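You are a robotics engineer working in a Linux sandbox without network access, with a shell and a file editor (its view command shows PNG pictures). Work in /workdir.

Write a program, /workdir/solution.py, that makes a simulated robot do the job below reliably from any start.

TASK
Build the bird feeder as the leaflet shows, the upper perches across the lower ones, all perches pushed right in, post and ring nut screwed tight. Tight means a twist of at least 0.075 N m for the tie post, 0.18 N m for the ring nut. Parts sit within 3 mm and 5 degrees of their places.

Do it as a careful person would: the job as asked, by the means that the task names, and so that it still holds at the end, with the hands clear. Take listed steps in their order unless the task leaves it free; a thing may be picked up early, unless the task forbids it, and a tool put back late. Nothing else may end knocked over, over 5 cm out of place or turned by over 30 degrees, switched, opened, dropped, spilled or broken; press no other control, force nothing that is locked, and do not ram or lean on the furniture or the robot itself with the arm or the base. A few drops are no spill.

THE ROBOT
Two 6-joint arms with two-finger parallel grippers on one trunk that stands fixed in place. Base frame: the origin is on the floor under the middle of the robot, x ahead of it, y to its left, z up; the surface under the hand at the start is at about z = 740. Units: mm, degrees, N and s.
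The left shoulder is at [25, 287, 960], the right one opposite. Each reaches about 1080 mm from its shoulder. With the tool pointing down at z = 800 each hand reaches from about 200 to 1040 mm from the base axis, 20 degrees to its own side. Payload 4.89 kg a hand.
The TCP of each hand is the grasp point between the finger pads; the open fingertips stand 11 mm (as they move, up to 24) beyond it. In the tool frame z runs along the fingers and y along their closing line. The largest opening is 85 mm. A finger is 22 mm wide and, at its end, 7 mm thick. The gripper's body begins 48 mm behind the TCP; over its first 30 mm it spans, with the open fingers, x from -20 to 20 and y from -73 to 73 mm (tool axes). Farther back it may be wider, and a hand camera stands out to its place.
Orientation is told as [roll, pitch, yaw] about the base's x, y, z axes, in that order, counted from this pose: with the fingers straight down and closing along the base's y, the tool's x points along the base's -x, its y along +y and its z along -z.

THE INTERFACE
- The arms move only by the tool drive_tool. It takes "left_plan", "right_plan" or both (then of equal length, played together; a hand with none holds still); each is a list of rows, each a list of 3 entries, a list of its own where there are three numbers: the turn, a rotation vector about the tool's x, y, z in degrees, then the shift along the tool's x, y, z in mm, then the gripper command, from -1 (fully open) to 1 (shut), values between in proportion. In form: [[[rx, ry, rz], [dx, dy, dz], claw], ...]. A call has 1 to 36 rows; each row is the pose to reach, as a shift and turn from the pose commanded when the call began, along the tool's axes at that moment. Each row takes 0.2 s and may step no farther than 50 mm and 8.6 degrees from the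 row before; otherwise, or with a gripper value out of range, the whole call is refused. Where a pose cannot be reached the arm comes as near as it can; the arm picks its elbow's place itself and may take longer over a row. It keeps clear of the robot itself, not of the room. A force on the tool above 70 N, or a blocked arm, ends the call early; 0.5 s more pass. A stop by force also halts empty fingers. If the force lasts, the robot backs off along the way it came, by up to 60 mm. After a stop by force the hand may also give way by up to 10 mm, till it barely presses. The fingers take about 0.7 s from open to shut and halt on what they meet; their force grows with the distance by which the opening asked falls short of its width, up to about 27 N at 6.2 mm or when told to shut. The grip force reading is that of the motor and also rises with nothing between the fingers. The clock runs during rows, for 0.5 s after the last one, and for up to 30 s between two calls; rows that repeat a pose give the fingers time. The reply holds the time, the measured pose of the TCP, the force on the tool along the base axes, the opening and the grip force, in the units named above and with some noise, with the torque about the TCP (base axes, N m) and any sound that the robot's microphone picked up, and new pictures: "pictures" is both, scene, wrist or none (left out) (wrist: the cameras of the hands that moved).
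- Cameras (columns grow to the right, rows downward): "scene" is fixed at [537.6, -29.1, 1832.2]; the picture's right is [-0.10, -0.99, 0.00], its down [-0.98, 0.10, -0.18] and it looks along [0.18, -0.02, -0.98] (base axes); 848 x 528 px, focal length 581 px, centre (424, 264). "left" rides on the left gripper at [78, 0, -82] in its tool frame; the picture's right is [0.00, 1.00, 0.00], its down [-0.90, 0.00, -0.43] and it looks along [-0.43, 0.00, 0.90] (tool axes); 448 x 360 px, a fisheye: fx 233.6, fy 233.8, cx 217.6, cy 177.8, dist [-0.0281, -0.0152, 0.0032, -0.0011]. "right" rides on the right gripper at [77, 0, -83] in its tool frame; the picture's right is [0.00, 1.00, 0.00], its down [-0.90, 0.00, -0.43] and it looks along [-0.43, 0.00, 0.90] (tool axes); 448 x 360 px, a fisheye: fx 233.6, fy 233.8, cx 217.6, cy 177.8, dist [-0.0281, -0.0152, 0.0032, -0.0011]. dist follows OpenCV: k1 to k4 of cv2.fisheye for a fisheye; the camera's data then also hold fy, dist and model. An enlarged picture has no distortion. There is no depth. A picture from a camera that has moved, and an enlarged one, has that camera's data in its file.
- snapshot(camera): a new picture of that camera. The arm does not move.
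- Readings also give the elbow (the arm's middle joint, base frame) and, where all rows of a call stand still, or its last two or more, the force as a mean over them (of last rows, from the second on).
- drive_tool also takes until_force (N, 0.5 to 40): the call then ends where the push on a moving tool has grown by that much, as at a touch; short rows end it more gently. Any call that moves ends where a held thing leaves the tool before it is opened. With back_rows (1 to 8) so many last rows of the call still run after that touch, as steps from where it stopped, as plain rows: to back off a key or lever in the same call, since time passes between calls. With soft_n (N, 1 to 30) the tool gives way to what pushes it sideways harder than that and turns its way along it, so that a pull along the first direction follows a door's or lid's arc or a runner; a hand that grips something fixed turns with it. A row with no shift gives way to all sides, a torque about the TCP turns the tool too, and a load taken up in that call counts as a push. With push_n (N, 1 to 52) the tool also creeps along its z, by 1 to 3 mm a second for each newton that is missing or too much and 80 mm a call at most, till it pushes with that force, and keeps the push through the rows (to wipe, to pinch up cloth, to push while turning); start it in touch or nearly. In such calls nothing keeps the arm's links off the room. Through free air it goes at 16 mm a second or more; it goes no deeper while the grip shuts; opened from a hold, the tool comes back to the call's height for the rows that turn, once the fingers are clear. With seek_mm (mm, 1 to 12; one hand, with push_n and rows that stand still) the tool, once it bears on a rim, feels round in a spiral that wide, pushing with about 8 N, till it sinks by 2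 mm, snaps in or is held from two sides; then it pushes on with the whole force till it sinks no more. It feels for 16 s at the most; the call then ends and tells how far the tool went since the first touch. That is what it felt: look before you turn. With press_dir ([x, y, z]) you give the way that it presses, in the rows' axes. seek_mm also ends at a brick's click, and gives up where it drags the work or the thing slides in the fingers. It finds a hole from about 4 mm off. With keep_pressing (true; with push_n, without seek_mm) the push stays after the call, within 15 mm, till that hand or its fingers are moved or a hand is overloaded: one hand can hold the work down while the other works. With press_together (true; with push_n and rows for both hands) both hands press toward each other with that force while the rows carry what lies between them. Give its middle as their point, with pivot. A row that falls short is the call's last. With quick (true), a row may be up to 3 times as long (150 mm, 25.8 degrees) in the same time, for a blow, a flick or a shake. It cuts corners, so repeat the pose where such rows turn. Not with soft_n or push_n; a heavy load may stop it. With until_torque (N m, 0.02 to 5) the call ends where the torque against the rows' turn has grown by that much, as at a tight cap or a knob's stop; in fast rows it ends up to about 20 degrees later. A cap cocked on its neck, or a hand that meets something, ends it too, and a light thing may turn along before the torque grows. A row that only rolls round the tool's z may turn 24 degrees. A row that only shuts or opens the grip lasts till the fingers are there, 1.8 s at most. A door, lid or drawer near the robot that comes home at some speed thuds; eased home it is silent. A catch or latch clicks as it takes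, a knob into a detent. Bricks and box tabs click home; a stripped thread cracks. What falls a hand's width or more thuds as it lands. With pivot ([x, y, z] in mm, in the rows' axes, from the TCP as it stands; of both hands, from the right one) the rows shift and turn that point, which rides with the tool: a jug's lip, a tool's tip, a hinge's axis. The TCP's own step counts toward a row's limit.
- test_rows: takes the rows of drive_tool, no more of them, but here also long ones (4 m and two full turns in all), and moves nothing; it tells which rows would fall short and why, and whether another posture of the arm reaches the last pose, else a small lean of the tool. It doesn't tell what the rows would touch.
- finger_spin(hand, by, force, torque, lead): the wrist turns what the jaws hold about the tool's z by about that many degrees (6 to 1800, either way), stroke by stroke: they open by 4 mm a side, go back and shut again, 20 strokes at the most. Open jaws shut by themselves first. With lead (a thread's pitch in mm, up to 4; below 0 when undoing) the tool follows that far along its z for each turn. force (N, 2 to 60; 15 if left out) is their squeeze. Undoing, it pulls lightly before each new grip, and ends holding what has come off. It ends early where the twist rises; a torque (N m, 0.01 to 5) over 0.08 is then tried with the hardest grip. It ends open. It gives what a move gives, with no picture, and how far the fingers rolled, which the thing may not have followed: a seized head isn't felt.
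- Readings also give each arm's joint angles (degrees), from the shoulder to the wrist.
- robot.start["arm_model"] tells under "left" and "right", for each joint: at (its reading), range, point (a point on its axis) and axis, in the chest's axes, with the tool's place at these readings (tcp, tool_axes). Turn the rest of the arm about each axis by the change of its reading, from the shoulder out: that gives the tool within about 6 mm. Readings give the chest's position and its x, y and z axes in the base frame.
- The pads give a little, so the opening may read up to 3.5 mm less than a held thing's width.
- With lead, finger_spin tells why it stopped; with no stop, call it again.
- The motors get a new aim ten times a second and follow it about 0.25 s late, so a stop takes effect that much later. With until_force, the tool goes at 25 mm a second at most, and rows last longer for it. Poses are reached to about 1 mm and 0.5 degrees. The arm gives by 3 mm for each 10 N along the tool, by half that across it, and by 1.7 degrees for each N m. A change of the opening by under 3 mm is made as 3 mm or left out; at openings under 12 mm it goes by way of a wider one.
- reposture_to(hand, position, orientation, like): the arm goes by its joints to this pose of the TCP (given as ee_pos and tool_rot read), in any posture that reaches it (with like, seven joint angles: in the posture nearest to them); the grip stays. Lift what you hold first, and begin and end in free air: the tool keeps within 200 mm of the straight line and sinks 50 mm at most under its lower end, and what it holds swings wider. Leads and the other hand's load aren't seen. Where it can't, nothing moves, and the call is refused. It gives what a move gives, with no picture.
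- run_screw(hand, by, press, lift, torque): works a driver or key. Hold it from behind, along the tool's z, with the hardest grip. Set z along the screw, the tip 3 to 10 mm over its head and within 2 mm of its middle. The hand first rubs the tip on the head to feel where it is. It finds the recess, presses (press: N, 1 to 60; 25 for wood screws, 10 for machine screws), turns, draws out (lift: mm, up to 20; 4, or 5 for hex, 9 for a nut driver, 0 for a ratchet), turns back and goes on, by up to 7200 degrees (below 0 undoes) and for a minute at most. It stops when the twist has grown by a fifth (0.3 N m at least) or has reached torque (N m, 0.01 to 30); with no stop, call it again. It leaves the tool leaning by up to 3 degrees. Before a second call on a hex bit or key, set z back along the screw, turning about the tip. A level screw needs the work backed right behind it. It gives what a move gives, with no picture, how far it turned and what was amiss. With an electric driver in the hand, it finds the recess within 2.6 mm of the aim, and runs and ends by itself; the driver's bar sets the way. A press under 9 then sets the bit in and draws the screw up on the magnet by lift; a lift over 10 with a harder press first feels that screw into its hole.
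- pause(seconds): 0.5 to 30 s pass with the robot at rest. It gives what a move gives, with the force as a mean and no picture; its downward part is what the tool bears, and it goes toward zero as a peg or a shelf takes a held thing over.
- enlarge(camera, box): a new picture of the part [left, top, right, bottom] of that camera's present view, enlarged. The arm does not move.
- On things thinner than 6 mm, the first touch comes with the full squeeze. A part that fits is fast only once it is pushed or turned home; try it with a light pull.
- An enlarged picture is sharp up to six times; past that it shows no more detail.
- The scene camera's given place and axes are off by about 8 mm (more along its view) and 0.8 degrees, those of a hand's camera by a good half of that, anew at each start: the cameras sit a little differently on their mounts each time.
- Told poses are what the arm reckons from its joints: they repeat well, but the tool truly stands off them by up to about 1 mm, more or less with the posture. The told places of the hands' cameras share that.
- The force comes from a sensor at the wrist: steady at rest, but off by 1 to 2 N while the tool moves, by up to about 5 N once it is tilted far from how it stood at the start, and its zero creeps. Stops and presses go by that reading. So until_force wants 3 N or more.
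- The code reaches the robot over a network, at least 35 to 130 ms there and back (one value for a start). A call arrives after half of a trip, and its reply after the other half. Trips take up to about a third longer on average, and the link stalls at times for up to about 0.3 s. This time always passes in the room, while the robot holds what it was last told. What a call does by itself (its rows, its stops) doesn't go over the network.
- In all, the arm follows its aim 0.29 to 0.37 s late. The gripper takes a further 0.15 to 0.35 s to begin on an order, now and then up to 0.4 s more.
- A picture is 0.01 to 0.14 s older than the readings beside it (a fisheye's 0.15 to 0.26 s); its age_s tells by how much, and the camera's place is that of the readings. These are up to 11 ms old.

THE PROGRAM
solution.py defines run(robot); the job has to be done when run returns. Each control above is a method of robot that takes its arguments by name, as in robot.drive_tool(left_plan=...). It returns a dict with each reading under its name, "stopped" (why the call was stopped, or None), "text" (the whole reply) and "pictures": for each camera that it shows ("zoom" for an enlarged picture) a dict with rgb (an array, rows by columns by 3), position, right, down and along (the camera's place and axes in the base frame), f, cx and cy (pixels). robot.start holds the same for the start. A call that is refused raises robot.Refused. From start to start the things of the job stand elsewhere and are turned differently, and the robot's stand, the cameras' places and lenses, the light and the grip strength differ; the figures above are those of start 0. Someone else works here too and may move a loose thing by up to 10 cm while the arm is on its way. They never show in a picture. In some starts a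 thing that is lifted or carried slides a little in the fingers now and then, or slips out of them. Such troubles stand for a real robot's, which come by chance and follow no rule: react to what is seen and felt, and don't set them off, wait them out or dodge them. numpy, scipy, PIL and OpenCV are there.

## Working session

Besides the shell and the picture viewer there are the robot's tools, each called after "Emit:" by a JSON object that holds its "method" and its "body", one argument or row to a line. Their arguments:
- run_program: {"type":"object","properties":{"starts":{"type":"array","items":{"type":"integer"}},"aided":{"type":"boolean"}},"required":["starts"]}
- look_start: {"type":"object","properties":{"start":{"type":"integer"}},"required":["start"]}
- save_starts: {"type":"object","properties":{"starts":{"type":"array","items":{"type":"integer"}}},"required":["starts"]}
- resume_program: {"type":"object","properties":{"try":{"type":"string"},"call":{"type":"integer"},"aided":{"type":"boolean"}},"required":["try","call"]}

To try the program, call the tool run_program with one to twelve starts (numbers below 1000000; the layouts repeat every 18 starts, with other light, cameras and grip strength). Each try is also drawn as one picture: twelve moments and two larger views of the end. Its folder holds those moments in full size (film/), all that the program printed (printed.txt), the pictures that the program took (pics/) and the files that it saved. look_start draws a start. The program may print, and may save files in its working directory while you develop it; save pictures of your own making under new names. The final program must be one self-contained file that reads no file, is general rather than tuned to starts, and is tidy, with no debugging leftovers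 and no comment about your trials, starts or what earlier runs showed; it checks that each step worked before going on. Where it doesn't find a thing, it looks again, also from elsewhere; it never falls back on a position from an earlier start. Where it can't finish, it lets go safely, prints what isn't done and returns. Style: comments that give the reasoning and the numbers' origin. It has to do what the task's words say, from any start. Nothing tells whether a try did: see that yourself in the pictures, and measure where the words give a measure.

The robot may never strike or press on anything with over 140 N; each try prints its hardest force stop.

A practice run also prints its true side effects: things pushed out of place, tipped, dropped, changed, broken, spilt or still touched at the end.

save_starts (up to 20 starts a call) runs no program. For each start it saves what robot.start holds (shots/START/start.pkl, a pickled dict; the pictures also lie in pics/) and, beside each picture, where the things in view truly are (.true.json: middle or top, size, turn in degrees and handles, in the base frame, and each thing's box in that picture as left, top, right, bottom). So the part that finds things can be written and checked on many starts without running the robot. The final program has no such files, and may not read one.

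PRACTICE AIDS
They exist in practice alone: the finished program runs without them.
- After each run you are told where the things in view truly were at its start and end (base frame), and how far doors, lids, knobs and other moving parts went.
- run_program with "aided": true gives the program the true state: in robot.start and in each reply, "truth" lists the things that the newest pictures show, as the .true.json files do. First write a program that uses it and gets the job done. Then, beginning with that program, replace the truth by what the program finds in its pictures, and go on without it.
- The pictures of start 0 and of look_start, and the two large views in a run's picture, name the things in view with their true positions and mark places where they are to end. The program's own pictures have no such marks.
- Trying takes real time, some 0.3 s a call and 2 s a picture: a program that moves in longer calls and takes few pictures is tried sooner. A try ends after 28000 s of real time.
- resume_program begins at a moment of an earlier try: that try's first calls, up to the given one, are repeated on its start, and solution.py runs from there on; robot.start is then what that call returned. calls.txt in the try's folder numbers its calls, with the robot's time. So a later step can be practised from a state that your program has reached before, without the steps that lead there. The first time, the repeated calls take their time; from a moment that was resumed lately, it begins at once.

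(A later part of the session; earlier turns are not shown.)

```bash
cd /workdir && cat src/f_bench.py
```

```text
# ----------------------------------------------------------------- the bench
# What lies where, and how that is found out.

def level(T):
    """A pose with its lean taken out."""
    return pose(rot(Z * np.degrees(np.arctan2(T[1, 0], T[0, 0]))), T[:3, 3])


def on_table(T):
    return shift(Z * (TABLE - T[2, 3])) @ level(T)


def parking(arm):
    """Before the table, out of the other arm's way."""
    return pose(DOWN, [350, 400 * arm.side, 980])


def farness(tools, target, mm=100):
    """A cost for poses: 1 for so many mm, and 1 for 60 degrees, from a target."""
    cosine = (np.einsum("...ij,ij", tools[..., :3, :3], target[:3, :3]) - 1) / 2
    return norm(tools[..., :3, 3] - target[:3, 3], axis=-1) / mm + np.degrees(np.arccos(np.clip(cosine, -1, 1))) / 60


class Bench:
    def __init__(self, robot):
        self.robot = robot
        self.left, self.right = self.arms = Arm(robot, LEFT), Arm(robot, RIGHT)
        self.things, self.dish, self.table = [], None, None
        self.place = None  # where on the table the feeder is built
        self.calibrated, self.surveys = False, 0
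        self.steadying = None  # the arm that holds the feeder
        self.missed = []  # (kind, place) of parts that turned out not to be there
        self.shunned = []  # tool poses at which taking hold went wrong
        self.laid = []  # poses in which the present step's part has been laid down

    def other(self, arm):
        return self.right if arm is self.left else self.left

    def nearer_arm(self, point):
        return self.left if point[1] > 0 else self.right

    def built(self, kind=None):
        """The feeder's parts, lowest first."""
        things = [thing for thing in self.things if thing.home is not None and kind in (None, thing.kind)]
        return sorted(things, key=lambda thing: thing.home[2, 3])

    def loose(self, kind):
        held = [arm.load for arm in self.arms]
        return [thing for thing in self.things if thing.kind is kind and thing.home is None and thing not in held]

    def is_on_feeder(self, thing):
        return np.abs(apply(inv(self.dish.pose), thing.middle)[:2]).max() < 64

    def cradles(self, things=None):
        """The stretches of rack under the perches."""
        return [Thing(CRADLE, level(perch.pose)) for perch in self.loose(PERCH)
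                if abs(perch.lowest - RACK_TOP) < 4.5 and perch in (things or self.things)]

    def holders(self, thing):
        """The holder that a thing stands in, as a list."""
        return [holder for holder in self.loose(HOLDER) if thing.kind is POST and near_alike(POST, holder.pose, thing.pose, 15, 15)]

    def forget(self, thing):
        self.missed.append((thing.kind, thing.middle))
        self.things = [other for other in self.things if other not in [thing] + self.holders(thing)]

    def set_feeder(self, dish_pose):
        for thing in self.built():
            thing.pose = dish_pose @ thing.home

    def room(self, arm, without=(), more=()):
        """The obstacles for an arm. Unless it holds the feeder, the other arm is parked before this one moves."""
        other = self.other(arm)
        clouds = [thing.cloud for thing in self.things + self.cradles() if thing is not arm.load and thing not in without]
        clouds.append(arm_cloud(other.side, other.tool if other is self.steadying else parking(other), other.gap))
        return Room(clouds + list(more), self.table)

    def travel(self, arm, target):
        other = self.other(arm)
        if other is not self.steadying and not other.is_at(parking(other), 15):
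            clouds = [arm_cloud(arm.side, arm.tool, arm.gap)]
            other.follow(route(other, parking(other), self.room(other, more=clouds)))
        if not arm.is_at(target, 2):
            arm.follow(route(arm, target, self.room(arm)))

    # -- looking over the table

    def overviews(self):
        """A picture from each hand, held high over its half of the table; from another place each time.

        The scene camera is not used: it may look so flatly that the parts hide each other.
        """
        pictures, R = [], rot(-Y * 8) @ DOWN  # leaning out, so that the fingers do not hide the far parts
        for arm in self.arms:
            eye = np.array([660 + 50 * (self.surveys % 2), arm.side * (240 - 90 * (self.surveys // 2 % 2)), 1220])
            tool = pose(R, eye - R @ arm.camera[:3, 3])
            if self.table:
                self.travel(arm, tool)
            else:
                arm.move(tool, 40)  # from where the hands start this is upward, above all that stands on the table
            pictures.append(arm.overview())
        self.surveys += 1
        return pictures

    def take_stock(self, pictures, kinds):
        self.table = Table(pictures)
        self.things = [self.dish, Thing(LEAFLET, self.table.leaflet)]
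        self.seek(pictures, kinds)

    def first_look(self):
        """Finds the dish and the tall things, learns how the hands' cameras really sit, and then finds the rest."""
        pictures = self.overviews()
        fits = find(pictures, DISH, 1, [], Table(pictures).holds)
        if not fits:
            raise Trouble("the dish is not to be seen")
        self.dish = Thing(DISH, on_table(fits[0].pose))
        self.dish.home = np.eye(4)
        self.take_stock(pictures, [POST])
        left, right = (self.calibrate(arm) for arm in self.arms)
        apart = six(inv(left) @ right)
        if norm(apart) > 4:
            raise Trouble("the two hands' cameras disagree about the dish")
        self.dish.pose = on_table(left @ motion(apart / 2))
        self.take_stock(self.overviews(), KINDS)
        self.calibrated = True
        if any(len(self.loose(kind)) < kind.count for kind in KINDS):
            self.survey()

    def seek(self, pictures, kinds, patience=2):
        """Looks for those parts of the given kinds that are not accounted for; not where patience others proved false."""
        def within(kind, point, margin):
            misled = sum(other is kind and norm((place - point)[:2]) < 15 for other, place in self.missed)
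            return self.table.holds(point, margin) and misled < patience

        for kind in kinds:
            for sought in (HOLDER, POST) if kind is POST else (kind,):
                wanted = kind.count - sum(thing.kind is kind for thing in self.things)
                # A small part may have fallen into the dish, and differs from it in colour.
                known = [(thing.kind.shape, thing.pose) for thing in self.things + self.cradles()
                         if thing is not self.dish or kind.colour in ("green", "any")]
                for fit in find(pictures, sought, wanted, known, partial(within, kind)) if wanted else ():
                    self.things += [Thing(kind, fit.pose)] + [Thing(HOLDER, fit.pose)] * (sought is HOLDER)

    def survey(self):
        """Looks over the table again: keeps what is where it was, and seeks the rest."""
        pictures = self.overviews()
        members = [(thing.kind.shape, thing.home) for thing in self.built() if not thing.kind.shape.clear]
        feeder, at = Kind("feeder", 1, "green", Shape(members=members), turns(Z, 1), [Z], []), self.dish.pose
        fits = [locate(picture, feeder.shape, at, shift(at[:3, 3]), [5, 5, 2, .2, .2, 3], tries=10, keep=2) for picture in pictures]
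        if not any(fit.holds for fit in fits):
            fits += find(pictures, feeder, 1, [], self.table.holds)
        fit = max(fits, key=lambda fit: fit.score)
        if fit.score < .2:
            raise Trouble("the feeder is not to be seen")
        self.set_feeder(on_table(fit.pose))
        for thing in [thing for kind in KINDS for thing in self.loose(kind) if not self.is_on_feeder(thing)]:
            seen = (self.holders(thing) + [thing])[0]
            for picture in sorted(pictures, key=lambda picture: norm(picture.eye - seen.middle)):
                near = picture.around(seen.middle, seen.kind.shape.radius + 25)
                fit = self.refit(near, seen, [3, 3, 3, 2, 2, 2])
                if fit.score > LIKELY + .06:
                    thing.pose = seen.pose = fit.pose
                elif fit.count > .5 * len(near.lines(seen.kind.shape, seen.pose)[0]):
                    self.things = [other for other in self.things if other not in (thing, seen)]
                else:
                    continue  # something else hides it from this side
                break
        self.seek(pictures, KINDS)

    def views_of(self, arm, point, distance):
        """The free and reachable tool poses that have a point in the middle of the hand camera's picture."""
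        room, views = self.room(arm), []
        for yaw, tilt, roll in itertools.product(range(-100, 101, 25), (-15, 0, 20, 45), (-20, 0, 20)):
            R = rot(Z * yaw) @ rot(X * roll) @ rot(-Y * tilt) @ DOWN
            tool = pose(R, point - R @ apply(arm.camera, Z * distance))
            q = joints_for(arm.side, tool)
            if not np.isnan(q[0]) and min(room.hand_slack(tool, hand_boxes(0, WIDEST), 40), room.arm_slack(forward(arm.side, q)[1], 40)) > 39:
                views.append(tool)
        return np.array(views).reshape(-1, 4, 4)

    def scout(self, kind):
        """Seeks a part with the hands' cameras, from where one was last missed outward."""
        table, last = self.table, ([self.dish.middle] + [place for other, place in self.missed if other is kind])[-1]
        spots = block(table.front + np.array([80, 220, 360]), np.arange(table.end + 70, table.wall, 140), (TRAY,))
        for spot in sorted(spots, key=lambda spot: norm((spot - last)[:2])):
            arm = self.nearer_arm(spot)
            views = self.views_of(arm, spot, 290)
            if len(views):
                self.travel(arm, views[(farness(views, arm.tool) - 8 * (views @ arm.camera)[:, 2, 2] ** 2).argmin()])
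                self.seek([arm.picture(spot, 125).less(*arm.hand)], [kind], 3)
                if self.loose(kind):
                    return
        raise Trouble(f"a {kind.name} is not to be found")

    # -- looking closely

    def calibrate(self, arm):
        """Views the dish from five sides. The mount is right if all views agree; returns the dish's pose."""
        views = self.views_of(arm, self.dish.middle, 270)
        if len(views) < 5:
            raise Trouble(f"the {arm.name} arm cannot view the dish")
        views = views[views[:, 2, 2] < -.8] if (views[:, 2, 2] < -.8).sum() > 12 else views
        chosen = [views[farness(views, pose(DOWN, self.dish.middle)).argmin()]]
        while len(chosen) < 5:
            chosen.append(views[np.min([farness(views, tool) for tool in chosen], axis=0).argmax()])
        seen, dish = [], self.dish.pose
        for tool in sorted(chosen, key=lambda tool: joints_for(arm.side, tool)[5]):
            self.travel(arm, tool)
            doubt = 8 if seen else 14
            picture = arm.picture(dish[:3, 3], 100 + 2 * doubt)
            fit = locate(picture, DISH.shape, dish, shift(dish[:3, 3]), [doubt, doubt, 6, 1, 1, 1.5], [arm.hand])
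            if fit.score < LIKELY:
                raise Trouble("the dish is not where it was")
            dish = fit.pose
            seen.append((arm.tool, dish))
        flat = on_table(dish)

        def errors(x):
            # Told poses are good to about half a mm and 0.15 degrees, the mounts to 6 mm and 0.6 degrees.
            apart = [six(inv(flat @ motion(x[6:])) @ about(tool, motion(x[:6])) @ T) / [.5, .5, .5, .15, .15, .15] for tool, T in seen]
            return np.r_[np.ravel(apart), x[:6] / [6, 6, 6, .6, .6, .6], x[8:11] / [.5, .1, .1]]

        solved = least_squares(errors, np.zeros(12))
        if np.abs(solved.fun).max() > 6:
            raise Trouble(f"the {arm.name} camera's views of the dish disagree")
        arm.mount = motion(solved.x[:6]) @ arm.mount
        return flat @ motion(solved.x[6:])

    def refit(self, picture, thing, sigma, frame=None, hands=(), expected=None):
        """The Fit of a thing near its known (or another) pose, leaving out what other things and the hands hide."""
        shape, sight = thing.kind.shape, unit(thing.middle - picture.eye)
        expected = thing.pose if expected is None else expected
        blockers = [arm.hand for arm in self.arms if arm in hands or arm is self.steadying]
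        for other in self.things:
            aside = norm(np.cross(other.middle - thing.middle, sight))
            if other is not thing and not other.kind.shape.clear and aside < other.kind.shape.radius + shape.radius:
                if {other.kind, thing.kind} != {POST, HOLDER}:
                    blockers.append((other.kind.shape, other.pose))
        frame = shift(apply(expected, shape.middle)) if frame is None else frame
        roll = 0
        if thing.kind is NUT:
            # Gripping or spinning leaves its ring at any angle. That is allowed for in the fit, but not passed on.
            roll = six(inv(expected) @ locate(picture, shape, expected, expected, [2, 2, 2, 2, 2, 55], blockers).pose)[5]
        fit = locate(picture, shape, expected @ turn(Z * roll), frame, sigma, blockers, tries=16, keep=3)
        fit.pose = fit.pose @ turn(Z * -roll)
        return fit

    def settle(self, picture, thing, fit, hands):
        """One view tells little of a part's distance. If the part lies flat, the height of its floor tells the rest."""
        shape, middle = thing.kind.shape, apply(fit.pose, thing.kind.shape.middle)
        up = max((fit.pose[:3, :3] @ up for up in thing.kind.ups), key=lambda up: up[2])
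        flat = about(shift(middle), turn(unit(np.cross(up, Z)) * angle(up, Z))) @ fit.pose
        lowest, sight, fits = apply(flat, shape.corners)[:, 2].min(), unit(middle - picture.eye), []
        for floor in {HOLDER: [TRAY], PERCH: [RACK_TOP, TRAY, TABLE]}.get(thing.kind, [TRAY, TABLE]):
            if angle(up, Z) < 5 and abs(floor - lowest) < 7:
                expected = shift(sight * (floor - lowest) / min(sight[2], -.3)) @ flat
                fits.append(self.refit(picture, thing, [2, 2, .3, .3, .3, 2], None, hands, expected))
        # A perch has few lines, and fits well at any distance.
        least = fit.score * (.7 if thing.kind is PERCH else .87)
        return max([other for other in fits if other.score > least], key=lambda other: other.score, default=fit)

    def look_at_part(self, arm, thing):
        """Measures a loose part and its neighbours from nearby."""
        # The post's ends hardly show, so it is measured by its holder.
        seen = (self.holders(thing) + [thing])[0]
        kind, radius = seen.kind, seen.kind.shape.radius
        picture = arm.picture(seen.middle, radius + 15)
        fit = self.refit(picture, seen, [4, 4, 4, 4, 4, 4], hands=[arm])
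        if len(kind.ups) > 2 and (radius < 30 or fit.score < SURE):
            # From above, a small part's ways of lying are easily mixed up.
            known = [(other.kind.shape, other.pose) for other in self.things if other is not thing]
            rival = recognise(picture, kind, kind.ups, thing.middle, known + [arm.hand])
            if rival and rival.merit > fit.score - .05 and not near_alike(kind, rival.pose, fit.pose, 3, 6):
                fit = max(fit, self.refit(picture, thing, [2] * 6, None, [arm], rival.pose), key=lambda fit: fit.score)
        if not fit.holds:
            self.forget(thing)
            raise Trouble(f"a {thing.kind.name} is not where it was")
        thing.pose = seen.pose = self.settle(picture, seen, fit, [arm]).pose
        neighbours = [other for k in (ROOF, COLLAR, PORT, NUT, WASHER, TUBE) for other in self.loose(k) if other is not thing
                      and norm(other.middle - thing.middle) < min(radius, 45) + other.kind.shape.radius + 25]
        if neighbours and seen is thing:
            picture = arm.picture(thing.middle, 120)
            for other in neighbours:
                fit = self.refit(picture, other, [3, 3, 3, 2, 2, 2], hands=[arm])
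                if fit.score > LIKELY and fit.count > 150:
                    other.pose = fit.pose

    def look_at_feeder(self, arm, member, doubt, spot=None, radius=None):
        """Measures one of the feeder's parts (or just a spot of it) and moves the rest along; returns the Fit."""
        spot = member.middle if spot is None else spot
        picture = arm.picture(spot, (radius or member.kind.shape.radius) + 2 * doubt)
        fit = self.refit(picture, member, [doubt, doubt, 1.5, .4, .4, .7 * doubt], shift(spot), [arm])
        if fit.holds:
            self.set_feeder(fit.pose @ inv(member.home))
        return fit

    def look_at_dish(self, arm):
        fit = self.look_at_feeder(arm, self.dish, 3)
        # From some poses the hand or the roof hides the dish, and then the picture says nothing against it.
        if fit.count > 120 and not fit.holds:
            raise Trouble("the feeder is not where it was")

    def look_at_load(self, arm):
        """Measures how the held part sits. The pads fix it along their closing line, and against all turns but one."""
        thing, pads = arm.load, arm.tool @ shift(Z * 12)
        # Of the post only the foot matters, and that is far from the pads.
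        picture = arm.picture(*((thing.pose[:3, 3], 45) if thing.kind is POST else (thing.middle, thing.kind.shape.radius + 8)))
        fit = self.refit(picture, thing, [.6, .5, .6, .5, 1, .5], pads, [arm], arm.tool @ arm.taken)
        slid = self.refit(picture, thing, [1, .7, 1, 1, 3, 1] if thing.kind is POST else [5, .7, 5, 2, 8, 2], pads, [arm])
        if slid.holds and slid.score > fit.score + .04:
            fit, arm.taken = slid, inv(arm.tool) @ slid.pose
        # If it cannot be made out, it is taken to sit as it did; the moves that follow go by touch.
        if fit.holds:
            thing.pose, arm.hold = fit.pose, inv(arm.tool) @ fit.pose
```

```bash
cd /workdir && cat src/g_hands.py
```

```text
# ------------------------------------------------------------------ handling
# The moves that every step is made of.

def from_above(height, width):
    """The one grasp that can spin a round part: along its axis, with the fingertips at that height on it."""
    return np.array([pose(DOWN, Z * (height + fingertip(width)))]), np.array([width]), np.zeros(1)


SPIN_GRASP = {POST: from_above(166, 13), NUT: from_above(3, 24)}


class Hands(Bench):
    def close_on(self, arm, tool, width):
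        """From the standoff, goes in and shuts the jaws."""
        arm.open_to(width + OPEN)
        arm.move(tool @ shift(-Z * STANDOFF))
        if arm.feel(tool, 5, 5) > 2.5:
            self.shunned.append(tool)
            arm.move(tool @ shift(-Z * STANDOFF))
            raise Trouble("a finger met something on its way in")
        arm.grip(0)
        # The pads give, so the opening may read up to 3.5 mm under the width.
        if not width - 4.5 < arm.gap < width + 2:
            self.shunned.append(tool)
            shut = arm.gap
            self.let_go(arm, max(width, shut))
            raise Trouble(f"the jaws shut to {shut:.0f} mm on a part of {width:.0f} mm")
        arm.width = arm.gap

    def let_go(self, arm, width=None):
        arm.load = arm.goal = None
        arm.open_to(min((width or arm.width) + OPEN, WIDEST))
        if self.steadying is arm:
            self.steadying = None
        arm.move(arm.tool @ shift(-Z * STANDOFF), 12)

    def wariness(self, tools):
        """A cost for grasps that are like one that went wrong."""
        return sum((4 * (farness(tools, tool) < .2) for tool in self.shunned), np.zeros(len(tools)))

    def reach_for(self, arm, plan_for, look):
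        """Goes to the standoff of a plan, looks, and plans again, until what it sees from there bears the plan out.

        plan_for(extra) plans with a further cost for the tool's poses. Tells whether the hand has taken hold.
        """
        plan = plan_for(self.wariness)
        for looks in range(5):
            if plan is None:
                break
            standoff = plan[2][0] @ shift(-Z * STANDOFF)
            if looks and farness(arm.tool, standoff) < .4:
                self.close_on(arm, plan[2][0], plan[1])
                return True
            self.travel(arm, standoff)
            arm.open_to(plan[1] + OPEN)
            look()
            here = arm.tool @ shift(Z * STANDOFF)
            plan = plan_for(lambda tools: self.wariness(tools) + np.minimum(farness(tools, here), 1) * (2 + 2 * looks))
        return False

    # -- loose parts

    def lying_site(self, arm, thing, extra):
        # What is threaded on the post has to rise over its tip.
        posts = [post for post in self.built(POST) if norm((post.middle - thing.middle)[:2]) < 15]
        rise = max([45] + [apply(post.pose, POST.shape.corners)[:, 2].max() + 15 - thing.lowest for post in posts])
        lift = [shift(Z * up) for up in np.linspace(0, rise, int(rise / 30) + 2)]
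        floor = np.clip(thing.lowest, TABLE, TRAY)
        return Site([thing.pose @ S for S in thing.kind.alike], lift, self.room(arm, [thing]), floor, extra)

    def free_site(self, arm, kind, side, onward=None):
        """Free, flat places near one side of the feeder to lay a part down, best the way up that it is built in.

        onward(poses): what it will cost to go on from each.
        """
        table, grid, radius, lift = self.table, self.table.grid, kind.shape.radius, [shift(Z * up) for up in (0, 45)]
        holders = self.loose(HOLDER)
        if kind is POST and holders and arm.load and arm.load.pose[2, 2] > .9:
            return Site([level(holders[0].pose) @ S for S in kind.alike], lift, self.room(arm, holders))
        flat = 4 * np.maximum(*(cv2.distanceTransform(mask.astype(np.uint8), cv2.DIST_L2, 5) for mask in (table.bare, ~table.bare)))
        points = np.vstack([thing.cloud[::4] for thing in self.things + self.cradles() if thing is not arm.load])
        apart = cKDTree(points[:, :2]).query(grid[..., :2], distance_upper_bound=radius + 90)[0]
        cost = norm(grid[..., :2] - self.dish.pose[:2, 3] - [20, 220 * side], axis=2) / 150 + np.maximum(radius + 90 - apart, 0) / 15
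        cost += np.maximum(radius + 20 - flat, 0) / 4
        inside = (grid[..., 0] > table.front + radius + 30) & (grid[..., 0] < table.front + 400) & (grid[..., 1] < table.wall - 150)
        cost[~inside | (grid[..., 1] < table.end + 100) | (flat < .7 * radius) | (apart < radius + 12)] = np.inf
        # Without its holder the post would not stand.
        ups, poses, drops, bias = kind.ups[1:] if kind is POST else kind.ups, [], [], []
        for _ in range(3):
            cell = np.unravel_index(cost.argmin(), cost.shape)
            for up in ups:
                lying = resting_poses(kind, up, TRAY)[0]
                for yaw, S in itertools.product(range(0, 360, 30), kind.alike[::6] if len(kind.alike) == ROUND else kind.alike):
                    poses.append(shift(grid[cell]) @ turn(Z * yaw) @ lying @ S)
                    drops.append(shift(Z * (TABLE - TRAY) * table.bare[cell]))
                    bias.append(cost[cell] + angle(up, Z) / 12)
            cost[norm(grid - grid[cell], axis=2) < 70] = np.inf
        poses = np.array(poses)
        bias = np.array(bias) + (np.minimum(onward(poses), 25) if onward else 0)
        # If it is laid down once more, the way it lay before did not serve.
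        bias += sum(5 * (farness(poses, pose(T[:3, :3] @ S[:3, :3]), np.inf) < .8) for T in self.laid for S in kind.alike[:4])
        return Site(np.array(drops) @ poses, lift, self.room(arm), TABLE, None, bias)

    def take(self, kind, arms, site_for):
        """Takes the part of a kind, and by the arm, that suits site_for(arm) best; tells whether it did."""
        things = self.loose(kind)
        # One that lies on the feeder is in the way of any other.
        things = [thing for thing in things if self.is_on_feeder(thing)] or things
        best = (np.inf,)
        for arm in arms:
            site = site_for(arm)
            for thing in things:
                plan = choose(arm.side, grasps_of(kind), [self.lying_site(arm, thing, self.wariness), site], best[0] - .3)
                best = (plan[0], arm, thing, site) if plan else best
        if np.isinf(best[0]):
            return False
        _, arm, thing, site = best
        before = thing.pose
        if not self.reach_for(arm, lambda extra: choose(arm.side, grasps_of(kind), [self.lying_site(arm, thing, extra), site]),
                              lambda: self.look_at_part(arm, thing)):
            # Seen from nearby it lies otherwise, so the choice is open again.
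            return not np.allclose(before, thing.pose, atol=1.5) and self.take(kind, arms, site_for)
        lift = self.lying_site(arm, thing, None).way[-1]
        self.things += self.cradles([thing])
        arm.load = thing
        arm.hold = arm.taken = inv(arm.tool) @ thing.pose
        arm.move(lift @ arm.tool, 8)
        return True

    def lay(self, arm, site=None):
        """Puts the load down at a free place."""
        plan = choose(arm.side, arm.grasp, [site or self.free_site(arm, arm.load.kind, arm.side)])
        if plan is None:
            raise Trouble(f"there is no place to put the {arm.load.kind.name} down")
        self.travel(arm, shift(Z * 45) @ plan[2][0])
        # It may be a tray's height lower than it looked.
        arm.feel(shift(Z * (TABLE - TRAY - 4)) @ plan[2][0], 4, 2.5)
        self.laid.append(arm.load.pose)
        self.let_go(arm)

    def fetch(self, kind, arms, site_for):
        """Gets a part into one of the given hands, held so that it suits site_for(arm); returns the arm and the plan.

        A part that lies badly for that is first laid down in a better way, and both are None.
        """
        def relay_site(arm):
            return self.free_site(arm, kind, arms[0].side, lambda poses: np.min(
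                [handiness(hand.side, grasps_of(kind), site_for(hand), poses) for hand in arms], axis=0))

        if not any(arm.load for arm in self.arms):
            if not self.loose(kind):
                self.free_feeder()
                self.scout(kind)
                return None, None
            if not self.take(kind, arms, site_for):
                self.free_feeder()
                if not self.take(kind, self.arms, relay_site):
                    for thing in self.loose(kind):
                        self.forget(thing)
                    raise Trouble(f"no {kind.name} can be taken")
        arm = self.left if self.left.load else self.right
        plan = arm in arms and arm.load.kind is kind and choose(arm.side, arm.grasp, [site_for(arm)])
        if plan:
            return arm, plan
        self.free_feeder()
        self.lay(arm, relay_site(arm) if arm.load.kind is kind else None)
        return None, None

    # -- the feeder as a whole

    def free_feeder(self):
        if self.steadying:
            self.let_go(self.steadying)

    def hold_feeder(self, arm, member, grasps, way=lambda dish: [np.eye(4)], more=(), cost=lambda tools: 0):
        """Takes hold of one of the feeder's parts, so as to allow the motions way(the dish's pose)."""
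        def plan_for(extra):
            moves = way(self.dish.pose)
            room = self.room(arm, self.built() if len(moves) > 1 else [member], more)
            site = Site([member.pose @ S for S in member.kind.alike], moves, room, TABLE, lambda tools: extra(tools) + cost(tools))
            return choose(arm.side, grasps, [site])

        if arm.load:
            self.lay(arm)
        if not self.reach_for(arm, plan_for, lambda: self.look_at_dish(arm)):
            raise Trouble(f"there is no safe way to take hold of the {member.kind.name}")

    def move_feeder(self, member, grasps, yaw, lift):
        """Carries the feeder, just off the table, to its place (or back there, as pushes shift it) and to a heading."""
        def way(dish):
            swing = (yaw - six(level(dish))[5] + 180) % 360 - 180
            moves = [shift(share * (np.r_[self.place, 0] - dish[:3, 3] * [1, 1, 0])) @ about(shift(dish[:3, 3]), turn(Z * swing * share))
                     for share in np.linspace(0, 1, 7)]
            return [np.eye(4)] + [shift(Z * lift) @ move for move in moves] + moves[-1:]

        arm = self.nearer_arm(self.dish.middle)
        self.hold_feeder(arm, member, grasps, way)
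        hold, poses = inv(arm.tool) @ self.dish.pose, [move @ arm.tool for move in way(self.dish.pose)]
        steps = [A @ motion(six(inv(A) @ B) * share) for A, B in zip(poses[1:-2], poses[2:-1]) for share in np.arange(1, 6) / 5]
        try:
            arm.follow(arm.line(poses[1], 4) + steps)
        finally:
            arm.feel(shift(Z * (poses[0][2, 3] - 1 - arm.tool[2, 3])) @ arm.tool, 4, 2.5)
            self.set_feeder(on_table(arm.tool @ hold))
            self.let_go(arm)
        self.look_at_dish(arm)

    def face(self, direction, side):
        """Turns the feeder by its post until a direction, given in the dish's axes, points at an arm's side."""
        if angle(self.dish.pose[:3, :3] @ direction, Y * side) > 12:
            self.free_feeder()
            yaw = 90 * side - np.degrees(np.arctan2(direction[1], direction[0]))
            self.move_feeder(self.built(POST)[0], SPIN_GRASP[POST], yaw, 7)

    def steady(self, members, more=(), height=None):
        """Has the left hand hold the feeder by one of the given parts, from its own side, and if need be near a height."""
        def cost(tools):
            pads = tools[:, 2, 3] + 10 * tools[:, 2, 2]
            return 3 * np.maximum(.6 + tools[:, 1, 2], 0) + (np.abs(pads - height) / 12 if height else 0)

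        if self.steadying is None:
            plans = [choose(LEFT, grasps_of(member.kind), [Site([member.pose @ S for S in member.kind.alike], [np.eye(4)],
                                                                self.room(self.left, [member], more), TABLE, cost)]) for member in members]
            member = members[int(np.argmin([plan[0] if plan else np.inf for plan in plans]))]
            self.hold_feeder(self.left, member, grasps_of(member.kind), more=more, cost=cost)
            self.steadying = self.left
```

```bash
cd /workdir && cat src/h_job.py src/i_run.py dev/harness.py build.py dev/ck.py dev/first.py; cat lg
```

```text
# ------------------------------------------------------------------- the job
# Places are in the dish's axes, as the parts' sizes stack up.

POST_TOP = 250
THREAD = 4.5  # the post and the nut slide on till this far from home, and have to be turned from there
# The task asks for 0.075 and 0.18 N m; a third more, or a little over, leaves room for the sensor's error.
TORQUE = {POST: .11, NUT: .24}


class Job(Hands):
    def aim(self, arm, offset):
        """The tool's pose that has the held part at an offset from its goal."""
        return self.dish.pose @ shift(offset) @ arm.goal @ inv(arm.hold)

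    def short_of(self, arm, out):
        """How far the held part still is from its goal, along the way out."""
        middle = arm.load.kind.shape.middle
        return float((apply(inv(self.dish.pose) @ arm.load.pose, middle) - apply(arm.goal, middle)) @ out)

    def bring(self, kind, homes, out, clear, arms):
        """Fetches a part and brings it clear mm out from one of its homes; returns the arm, or None if it had to be relaid."""
        homes = [home @ S for home in homes for S in kind.alike]

        def site_for(arm):
            way = [shift(self.dish.pose[:3, :3] @ out * d) for d in np.linspace(0, clear, int(clear / 30) + 2)]
            return Site([self.dish.pose @ home for home in homes], way, self.room(arm))

        arm, plan = self.fetch(kind, arms, site_for)
        if arm:
            arm.goal = homes[plan[3][0]]
            self.travel(arm, self.aim(arm, out * clear))
            self.look_at_load(arm)
        return arm

    def push_in(self, arm, out, gate, seat, forces, host):
        """Moves the load home from gate mm out, where it meets its host; it is in once it is within seat mm.

        forces: the pushes to try in turn, once it has entered.
        """
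        for tries in range(4):
            if tries:
                arm.feel(self.aim(arm, out * (gate + 5)), 10, 3)
                self.look_at_load(arm)
            self.look_at_feeder(arm, host, 1.5)
            arm.move(self.aim(arm, out * (gate + 3)))
            for force in forces:
                # The arm gives by 3 mm for each 10 N, so it aims that much and some more beyond the seat.
                arm.feel(self.aim(arm, out * -(2 + .4 * force)), force, 1.5)
                if tries and self.short_of(arm, out) > max(gate - 3, seat):
                    arm.seek(self.dish.pose[:3, :3] @ -out, 1 + tries, 10)
                left = self.short_of(arm, out)
                _log("   left", round(left, 1), force)
                if out[2] > .5 and left < -3.2:
                    break  # it came down beside its host
                if left < seat:
                    return
                if left > gate - 3:
                    break  # it has not entered
        raise Trouble(f"the {arm.load.kind.name} does not go home")

    def thread(self, arm, entry, gate):
        """Lowers the load over the post's tip, which it meets at most entry mm above its home, down to its host."""
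        post = self.built(POST)[0]
        arm.move(self.aim(arm, Z * (entry + 5)))
        self.look_at_feeder(arm, post, 1.5, apply(post.pose, Z * 215), 30)
        arm.move(self.aim(arm, Z * (entry + 4)))
        if arm.feel(self.aim(arm, Z * (gate + 5)), 5, 5) > 2:
            arm.seek(-Z, 3, 8)
            if self.short_of(arm, Z) > gate + 7 and arm.feel(self.aim(arm, Z * (gate + 5)), 5, 5) > 2:
                raise Trouble(f"the {arm.load.kind.name} caught on the post")
        self.look_at_load(arm)

    def build_in(self, arm):
        arm.load.home = arm.goal
        self.set_feeder(self.dish.pose)
        self.let_go(arm)

    def withdraw(self, arm, out, clear):
        """Takes the load out again the way it came; if it is stuck, it is left for the check to judge."""
        way = self.dish.pose[:3, :3] @ out * (clear - self.short_of(arm, out))
        if not arm.is_empty and arm.feel(shift(way) @ arm.tool, 12, 5) > 5:
            self.build_in(arm)

    def put_on(self, kind, homes, host, entry, gate, arms, seat=1.2):
        """Lowers a part onto the feeder. entry, gate: heights over home where it passes the post's tip, and meets its host."""
        arm = self.bring(kind, homes, Z, max(entry, gate) + 15, arms)
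        if arm:
            self.look_at_dish(arm)
            try:
                if entry > gate:
                    self.thread(arm, entry, gate)
                self.push_in(arm, Z, gate, seat, (8,) if kind in TORQUE else (8, 20, 35), host)
            except Trouble:
                self.withdraw(arm, Z, max(entry, gate) + 15)
                raise
            self.build_in(arm)
        return arm

    def amiss(self, arm, thing, out, limit=2.4):
        """Looks at a part that was let go. None if it sits at home; else its pose, askew or more than limit mm out."""
        shape = thing.kind.shape
        for looks in range(3):
            if looks or arm is None:
                self.free_feeder()
                arm = arm or self.nearer_arm(thing.middle)
                views = self.views_of(arm, thing.middle, 190)
                if not len(views):
                    raise Trouble(f"the {thing.kind.name} cannot be viewed")
                self.travel(arm, views[np.abs(farness(views, arm.tool) - 1.5).argmin()])
            self.look_at_dish(arm)
            # The post's height shows only at its upper end.
            spot = apply(thing.pose, Z * 205) if thing.kind is POST else thing.middle
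            picture = arm.picture(spot, min(shape.radius, 70) + 12)
            frame = pose(self.dish.pose[:3, :3], spot)
            home, along, askew = (self.refit(picture, thing, sigma, frame, [arm]) for sigma in (
                [.6, .6, .6, .5, .5, .5], np.r_[.6 + 3 * np.abs(out), .5, .5, .5], [3, 3, 5, 5, 5, 5 + 5 * looks]))
            _log("   check", thing.kind.name, [(round(f.score, 2), six(inv(frame) @ f.pose @ inv(thing.pose) @ frame)) for f in (home, along, askew)])
            # A fit with more freedom always scores a little higher, so it has to win clearly. A perch cannot sit askew.
            if askew.score > max(home.score, along.score, LIKELY) + .08 and thing.kind is not PERCH:
                if not near_alike(thing.kind, askew.pose, thing.pose, 2.5, 4):
                    return askew.pose
            best = along if along.score > home.score + .02 else home
            if best.holds:
                return best.pose if (apply(best.pose, shape.middle) - thing.middle) @ frame[:3, :3] @ out > limit else None
        self.forget(thing)
        raise Trouble(f"the {thing.kind.name} is not in its place")

    def unchecked(self, kind):
        return next((thing for thing in self.built(kind) if not thing.done), None)

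    def fit(self, kind, *how):
        """Puts a part on, as put_on does, and makes sure that it has gone right down. If not, it counts as loose again."""
        arm = None if self.unchecked(kind) else self.put_on(kind, *how)
        thing = self.unchecked(kind)
        if thing:
            seen = self.amiss(arm, thing, Z)
            if seen is not None:
                thing.home, thing.pose = None, seen
                raise Trouble(f"the {kind.name} does not sit right")
            thing.done = True

    def screw_on(self, kind, home, host, gate, handles):
        """Sets a part on its thread and spins it tight, while the left hand keeps the feeder from turning along.

        It meets the thread gate mm above home, and slides on it to within THREAD mm.
        """
        arm, at, grasp = self.right, self.dish.pose @ home, SPIN_GRASP[kind]
        sweep = [arm_cloud(RIGHT, at @ turn(Z * a) @ grasp[0][0], grasp[1][0] + OPEN)[::3] for a in range(0, 360, 30)]
        sweep.append(apply(at, kind.shape.skin))
        thing = self.unchecked(kind)
        if not thing:
            self.steady(handles, sweep)
            if not self.put_on(kind, [shift(Z * THREAD) @ home], host, 0, gate - THREAD, [arm], 3.7):
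                return
        # Only that it stands there matters as yet.
        self.amiss(None if thing else arm, self.unchecked(kind), Z)
        thing = self.unchecked(kind)
        self.steady(handles, sweep)
        # The wrist starts in the middle of its range, to have room for long strokes.
        self.hold_feeder(arm, thing, grasp, cost=lambda tools: np.abs(joints_for(arm.side, tools)[:, 5]) / 30)
        for _ in range(6):
            reply = arm.read(self.robot.finger_spin(hand=arm.name, by=1800, force=20, torque=TORQUE[kind], lead=1))
            if reply["stopped"]:
                break
        thing.home = home
        self.set_feeder(self.dish.pose)
        self.let_go(arm)
        self.free_feeder()
        seen = self.amiss(arm, thing, Z)
        if seen is not None:
            thing.home = shift(Z * (seen - thing.pose)[2, 3]) @ home
        if seen is not None or "torque asked for" not in (reply["stopped"] or ""):
            raise Trouble(f"the {kind.name} is not tight yet")
        thing.done = True

    # -- the leaflet's steps

    def set_dish(self):
        """Step 1. The dish goes to bare table, square to the robot, as near to both arms as there is room for."""
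        table = self.table
        points = np.vstack([thing.cloud for thing in self.things if thing is not self.dish])
        grid = table.grid[..., :2]
        own = np.abs(apply(inv(self.dish.pose), table.grid)[..., :2]).max(2) < 80
        before = table.front - grid[..., 0]
        # Its corners sweep a circle of 95 mm when it is turned, which may stand out over the table's edge.
        free = cv2.distanceTransform(((table.bare | own | (before > -10)) & (before < 22)).astype(np.uint8), cv2.DIST_L2, 5) * 4
        apart = cKDTree(points[::5, :2]).query(grid, distance_upper_bound=160)[0]
        cost = 8 * np.maximum(105 - np.minimum(free, apart), 0) + .1 * norm(grid - self.dish.pose[:2, 3], axis=2)
        # Parts that are left beside it need room for a finger, and what slips near it should not fall off the table.
        cost += 1.5 * np.maximum(140 - apart, 0) + .5 * np.maximum(130 + before, 0)
        # The right hand has to reach over the finished feeder to spin the nut, which it does up to 838 mm out.
        left, right = (norm(grid - PAN[:2] * [1, side], axis=2) for side in (LEFT, RIGHT))
        cost += np.maximum(np.maximum(left, right + 20), 780) + 10 * np.maximum(right - 815, 0)
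        place = self.place = grid[np.unravel_index(cost.argmin(), cost.shape)]
        passed = cKDTree(np.linspace(self.dish.pose[:2, 3], place, 20)).query(points[:, :2])[0] < 100
        lift = points[passed, 2].max(initial=TRAY) + 5 - TABLE
        self.move_feeder(self.dish, grasps_of(DISH), round(six(self.dish.pose)[5] / 90) * 90, lift)
        self.dish.done = True

    def fit_post(self):
        """Step 2. The stud stands 12 mm high."""
        self.screw_on(POST, shift(Z * 16), self.dish, 12, [self.dish])

    def fit_collar(self, storey):
        """Steps 3 and 7."""
        if storey == 0:
            homes, host = [shift(Z * 18) @ turn(Z * a) for a in (0, 90)], self.dish
        else:
            host = self.built(COLLAR)[0]
            homes = [shift(Z * 88) @ host.home @ turn(Z * 90)]
        self.fit(COLLAR, homes, host, POST_TOP - homes[0][2, 3], 8, self.arms)

    def open_side(self, kind, storey, side):
        """Turns a slotted wall that still lacks a part of this kind to an arm; returns its collar and its axes (x outward)."""
        collar = self.built(COLLAR)[storey]
        walls = [collar.home @ S for S in COLLAR.alike]
        taken = [thing.home[:3, 3] for thing in self.built(kind) if thing.done]
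        walls = [W for W in walls if all(norm(place - apply(W, [45, 0, 30])) > 35 for place in taken)]
        wall = max(walls, key=lambda W: side * (self.dish.pose @ W)[1, 0])
        self.face(wall[:3, 0], side)
        return collar, wall

    def fit_port(self, storey):
        """Steps 4 and 8."""
        collar, wall = self.open_side(PORT, storey, LEFT)
        self.fit(PORT, [wall @ shift([33.17, 0, 41.55])], collar, 28, 28, [self.left])

    def fit_perch(self, storey):
        """Steps 5 and 9. The left hand holds the collar against the push."""
        collar, wall = self.open_side(PERCH, storey, RIGHT)
        arm, out, home = self.right, wall[:3, 0], wall @ shift([49, 0, 17.7])
        self.steady([collar], height=TABLE + home[2, 3])
        perch = self.unchecked(PERCH)
        if perch:
            self.hold_feeder(arm, perch, grasps_of(PERCH))
        elif self.bring(PERCH, [home], out, 30, [arm]):
            try:
                self.push_in(arm, out, 17, 2, (6, 20, 35), self.dish)
            except Trouble:
                self.withdraw(arm, out, 30)
                raise
        else:
            return
        # A firm push makes sure that it is right in; a firmer one if it was seen to stand out.
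        arm.feel(shift(self.dish.pose[:3, :3] @ out * -25) @ arm.tool, 35 if perch else 18, 1.5)
        if perch:
            self.let_go(arm)
        else:
            self.build_in(arm)
        self.free_feeder()
        # Seen aslant, its sag in the hole passes for up to 3 mm of length, so that the firmer push counts for more.
        self.unchecked(PERCH).done = self.amiss(arm, self.unchecked(PERCH), out, 5 if perch else 2.4) is None

    def fit_tube(self, storey):
        """Steps 6 and 10."""
        host = self.built(COLLAR)[storey]
        home = shift(Z * 56) @ host.home
        self.fit(TUBE, [home], host, POST_TOP - home[2, 3], 8, self.arms)

    def fit_roof(self):
        """Step 11."""
        self.fit(ROOF, [shift(Z * 195)], self.dish, POST_TOP - 195, 7, self.arms[::-1], 2.5)

    def fit_washer(self):
        """Step 12."""
        self.fit(WASHER, [shift(Z * 231)], self.built(ROOF)[0], POST_TOP - 231, POST_TOP - 231, self.arms[::-1])

    def fit_nut(self):
        """Step 13."""
        self.screw_on(NUT, shift(Z * 240), self.built(WASHER)[0], POST_TOP - 240, self.built(COLLAR) + self.built(TUBE))

    def steps_left(self):
        """(name, action) of the steps that are still to do, in the leaflet's order."""
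        steps = [(DISH, self.set_dish), (POST, self.fit_post)]
        for storey in (0, 1):
            steps += [(kind, partial(action, storey)) for kind, action in (
                (COLLAR, self.fit_collar), (PORT, self.fit_port), (PORT, self.fit_port),
                (PERCH, self.fit_perch), (PERCH, self.fit_perch), (TUBE, self.fit_tube))]
        steps += [(ROOF, self.fit_roof), (WASHER, self.fit_washer), (NUT, self.fit_nut)]
        left = [] if self.calibrated else [("first look", self.first_look)]
        for k, (kind, action) in enumerate(steps):
            number = sum(earlier is kind for earlier, _ in steps[:k + 1])
            if sum(thing.done for thing in self.built(kind)) < number:
                left.append((kind.name + (f" {number}" if kind.count > 1 else ""), action))
        return left

    def recover(self):
        """After trouble: empties the hands and looks over the table again."""
        for arm in self.arms:
            arm.read(self.robot.pause(seconds=.5))
            if arm.load and arm.is_empty:
                if arm.goal is not None and norm((arm.load.pose - self.dish.pose @ arm.goal)[:2, 3]) < 20:
                    # It slipped over its place and may have fallen in; the check will tell.
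                    self.build_in(arm)
                else:
                    self.forget(arm.load)
                    self.let_go(arm)
        self.free_feeder()
        for arm in self.arms:
            if arm.load:
                # Left in the hand it would be carried off the table, and a new grip may be a better one.
                self.lay(arm)
        if self.calibrated:
            self.survey()

    def finish(self):
        """Leaves the hands empty and clear of the work."""
        self.free_feeder()
        for arm in self.arms:
            if arm.load:
                arm.feel(shift(Z * (TABLE - arm.load.lowest)) @ arm.tool, 4, 5)
                self.let_go(arm)
        if self.table:
            for arm in self.arms:
                self.travel(arm, parking(arm))

    def work(self, rounds=10):
        """Does the next step; tells whether it got done in so many rounds."""
        name, troubled, self.laid = self.steps_left()[0][0], False, []
        for _ in range(rounds):
            try:
                if troubled:
                    self.recover()
                troubled = False
                self.steps_left()[0][1]()
            except (Trouble, self.robot.Refused) as trouble:
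                print(f"{name}: {trouble}")
                troubled = True
            if name not in dict(self.steps_left()):
                return True
        return False
def run(robot):
    job = Job(robot)
    while job.steps_left() and job.work():
        pass
    try:
        job.finish()
    except (Trouble, robot.Refused) as trouble:
        print(f"clearing the hands: {trouble}")
    left = [name for name, _ in job.steps_left()]
    print("Not done: " + ", ".join(left) if left else "The feeder is built.")


# ======================================================== development harness
import pickle as _pk, time as _tm, os as _os, traceback as _tb, glob as _gl, json as _js
np.set_printoptions(precision=1, suppress=True, linewidth=200)
_LOG = open('log.txt', 'w', buffering=1)
def _log(*a): _print(*a, file=_LOG)
_KINDS = {k.name + str(k.count): k for k in KINDS + [DISH, LEAFLET, HOLDER, CRADLE]}
class _Proxy:
    def __init__(s, r): s._r = r; s.n = 0; s.start = r.start; s.Refused = r.Refused; s.truth = None; s.t = 0
    def __getattr__(s, name):
        f = getattr(s._r, name)
        def g(**kw):
            s.n += 1
            r = f(**kw)
            if r.get('truth'): s.truth = r['truth']
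            s.t = r.get('time_s', s.t)
            if name not in ('enlarge', 'snapshot'):
                sd = 'left' if 'left_plan' in kw or kw.get('hand') == 'left' else 'right'
                rows = kw.get(sd + '_plan')
                o = {k: v for k, v in kw.items() if not k.endswith('_plan')}
                extra = [l.split('; the commanded')[0] for l in r['text'].split('\n') if l.strip() and not l.startswith(('left_', 'right_', 'chest', 'time', 'truth')) and 'joints allow' not in l]
                _log(f"  #{s.n} {s.t:.0f}s {sd[0]} {len(rows) if rows else name} {o or ''} p{np.array(r[sd+'_ee_pos'])} r{np.array(r[sd+'_tool_rot']).round()} F{np.array(r[sd+'_contact_force'])} g{r[sd+'_finger_gap']}", *extra)
            return r
        return g
def _flat(o, memo):
    """classes of the solution cannot be pickled by name here, so they are stored as tagged dicts"""
    if isinstance(o, _Proxy): return ('@robot',)
    if isinstance(o, Kind): return ('@kind', o.name + str(o.count))
    if type(o).__name__ in ('Job', 'Arm', 'Thing', 'Table'):
        if id(o) in memo: return ('@ref', id(o))
        memo[id(o)] = 1
        return ('@obj', id(o), type(o).__name__, {k: _flat(v, memo) for k, v in o.__dict__.items()})
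    if isinstance(o, (list, tuple)): return ('@seq', type(o).__name__, [_flat(v, memo) for v in o])
    return ('@val', o)
def _unflat(o, memo):
    if o[0] == '@robot': return _ROBOT
    if o[0] == '@kind': return _KINDS[o[1]]
    if o[0] == '@ref': return memo[o[1]]
    if o[0] == '@obj':
        x = memo[o[1]] = object.__new__(globals()[o[2]])
        for k, v in o[3].items(): setattr(x, k, _unflat(v, memo))
        return x
    if o[0] == '@seq': return {'list': list, 'tuple': tuple}[o[1]](_unflat(v, memo) for v in o[2])
    return o[1]
def _draw(p, items, name):
    im = ((p.rgb[:, :, ::-1] / 255.) ** .6 * 255).astype(np.uint8); sc = min(2, 900 / p.size.max())
    im = cv2.resize(im, None, fx=sc, fy=sc, interpolation=cv2.INTER_CUBIC)
    for sh, T, bl in items:
        for x, y in p.lines(sh, T, bl)[1]:
            cv2.circle(im, (int(((x + .5) * sc - .5) * 16), int(((y + .5) * sc - .5) * 16)), 10, (0, 0, 255), -1, cv2.LINE_AA, 4)
    _os.makedirs('fits', exist_ok=True); cv2.imwrite(f'fits/{name}.jpg', im)
_locate, _depth = locate, [0]
_NAMES = {id(k.shape): k.name for k in KINDS + [DISH, HOLDER]}
def locate(picture, shape, expected, frame, sigma, blockers=(), tries=24, keep=4):
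    t0 = _tm.time(); fit = _locate(picture, shape, expected, frame, sigma, blockers, tries, keep)
    if not _depth[0]:
        nm = _NAMES.get(id(shape), 'feeder'); c = apply(fit.pose, shape.middle); tr = ''
        if _ROBOT.truth:
            e = min((c - t['centre'] for t in _ROBOT.truth), key=norm); tr = f'vs truth {e}' if norm(e) < 15 else ''
        _log(f"  #{_ROBOT.n} fit {nm} {fit.score:.2f} n{fit.count} at {c} moved {six(inv(frame) @ fit.pose @ inv(expected) @ frame)} {tr} {_tm.time()-t0:.1f}s")
        if picture.size.max() <= 448:
            _draw(picture, [(shape, fit.pose, blockers)], f'{_ROBOT.n:04d}_{nm.replace(" ", "")}')
            if KEEP:
                _pk.dump(dict(rgb=picture.rgb, camera=picture.camera, f=picture.f, centre=picture.centre, pose=fit.pose, expected=expected, frame=frame, sigma=sigma,
                          blockers=[(_NAMES.get(id(s)) or round(float(np.abs(s.solids[0][:, 1]).min() * 2)), T) for s, T in blockers]), open(f'fits/{_ROBOT.n:04d}_{nm.replace(" ", "")}.pkl', 'wb'))
    return fit
_recognise = recognise
def recognise(picture, kind, ups, spot, known):
    _depth[0] += 1
    try: fit = _recognise(picture, kind, ups, spot, known)
    finally: _depth[0] -= 1
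    if fit and fit.merit > .3: _log(f"  recognised {kind.name} {fit.merit:.2f} at {apply(fit.pose, kind.shape.middle)} up {fit.pose[2,:3]}")
    return fit
_choose = choose
def choose(side, grasps, sites, limit=np.inf):
    t0 = _tm.time(); p = _choose(side, grasps, sites, limit)
    _log(f"  plan {'LR'[side<0]}", p and f"{p[0]:.1f} " + ' '.join(f"z{T[:3,2]} x{T[:3,0]}" for T in p[2]), f"{_tm.time()-t0:.1f}s")
    return p
_route = route
def route(*a):
    t0 = _tm.time(); r = _route(*a)
    if _tm.time() - t0 > 2: _log(f'  route {len(r)} rows {_tm.time()-t0:.1f}s')
    return r
def run(robot):
    global _ROBOT
    _ROBOT = _Proxy(robot); first = 0
    if RESUME:
        first, _ROBOT.n, flat = _pk.load(open(f'/workdir/runs/{RESUME[0]}/ck{RESUME[1]}.pkl', 'rb'))
        job = _unflat(flat, {})
        if 'scene' not in robot.start.get('pictures', {}): _ROBOT.start = {**robot.start, 'pictures': {'scene': {'rgb': np.zeros((528, 848, 3))}}}
    else:
        job = Job(_ROBOT)
    t0 = _tm.time()
    # checkpoints of older versions
    for t in job.things: t.__dict__.setdefault('done', t.home is not None)
    for k, v in dict(calibrated=True, missed=[], shunned=[]).items(): job.__dict__.setdefault(k, v)
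    for a in job.arms: a.__dict__.setdefault("aimed", a.tool); a.__dict__.setdefault("goal", None)
    while True:
        left = job.steps_left(); k = 18 - len(left)
        _pk.dump((k, _ROBOT.n, _flat(job, {})), open(f'ck{k}.pkl', 'wb'))
        _log(f'=== {k} {left[0][0] if left else "end"} call {_ROBOT.n} sim {_ROBOT.t:.0f}s real {_tm.time()-t0:.0f}s')
        if not left or k >= (LAST or 99):
            EXTRA(job)
            if not left: job.finish()
            break
        try:
            if not job.work(ROUNDS): print('GAVE UP', k, left[0][0]); break
        except Exception:
            _log(_tb.format_exc()); print('FAILED', k, left[0][0], _tb.format_exc()[-400:]); break
    _log('mounts', [six(a.mount).round(2).tolist() for a in job.arms])
_print = print
def print(*a, **k):
    _print(*a, **k)
    if not k: _log('!!!', *a)
"""build.py            -> final solution.py
   build.py dev [RUN STEP] [last=N] [keep] [noretry] [extra=file] -> with the harness"""
import sys,glob,pickle
a=sys.argv[1:]
src='\n\n'.join(open(f).read().rstrip('\n')+'\n' for f in sorted(glob.glob('/workdir/src/[a-z]_*.py')))
if a and a[0]=='dev':
    opt=dict(x.split('=') for x in a if '=' in x); pos=[x for x in a[1:] if '=' not in x and x not in('keep','noretry')]
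    res=(pos[0],int(pos[1])) if pos else None
    src+=f"\nRESUME={res!r}\nLAST={opt.get('last')}\nKEEP={'keep' in a}\nROUNDS={opt.get('rounds',10)}\ndef EXTRA(job): pass\n"+open('/workdir/dev/harness.py').read()
    if 'extra' in opt: src+='\n'+open(opt['extra']).read()
    if res: print('resume',res[0],'call',pickle.load(open(f'/workdir/runs/{res[0]}/ck{res[1]}.pkl','rb'))[1])
compile(src,'s','exec'); open('/workdir/solution.py','w').write(src)
"""load a checkpoint offline"""
from lab import *
import lab
_KINDS = {k.name + str(k.count): k for k in KINDS + [DISH, LEAFLET, HOLDER, CRADLE]}
def _unflat(o, memo):
    if o[0] == '@robot': return None
    if o[0] == '@kind': return _KINDS[o[1]]
    if o[0] == '@ref': return memo[o[1]]
    if o[0] == '@obj':
        x = memo[o[1]] = object.__new__(getattr(lab,o[2]))
        for k, v in o[3].items(): setattr(x, k, _unflat(v, memo))
        return x
    if o[0] == '@seq': return {'list': list, 'tuple': tuple}[o[1]](_unflat(v, memo) for v in o[2])
    return o[1]
def load(run,k): return _unflat(pickle.load(open(f'/workdir/runs/{run}/ck{k}.pkl','rb'))[2],{})
"""first.py RUNPREFIX : what the first look found, against the layout's truth"""
from ck import *
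NM={'seed dish':'dish','port collar':'collar','feeding port':'port','perch':'perch','seed tube':'tube','feeder roof':'roof','rain washer':'washer','tie post':'post'}
for d in sorted(glob.glob(f'/workdir/runs/{sys.argv[1]}*')):
    r=os.path.basename(d); n=int(r.split('start')[1])
    if not os.path.exists(d+'/ck1.pkl'): print(r,'no ck1'); continue
    j=load(r,1); T=json.load(open(f'/workdir/shots/{n%18}/pics/000_scene.true.json'))['things']; out=[]
    for t in T:
        e=min([norm((x.middle-t['centre'])[:2]) for x in j.things if x.kind.name==NM[t['name']]],default=999)
        if e>4: out.append(f"{NM[t['name']]}@{t['centre'][:2]} off {e:.0f}")
    lf=[x for x in j.things if x.kind is LEAFLET][0]
    print(r,n%18,'table',j.table.front,j.table.wall,j.table.end,'leaf',six(lf.pose)[[0,1,5]].round(),'nut',[x.middle.round() for x in j.loose(NUT)],'surveys',j.surveys,out)
#!/bin/bash
# lg RUN FROMSTEP [TOSTEP] : compact log
d=$(ls -d /workdir/runs/$1* | head -1)
awk -v a=$2 -v b=${3:-99} '/^=== /{on=($2>=a && $2<=b)} on' $d/log.txt | sed -E 's/; the commanded pose is now the measured one//g; s/stopped in row [0-9]+ \((left|right) hand\)/STOP/; s/ +/ /g; s/\[ /[/g; s/ [0-9.]+s$//' | cut -c1-${W:-200}
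```

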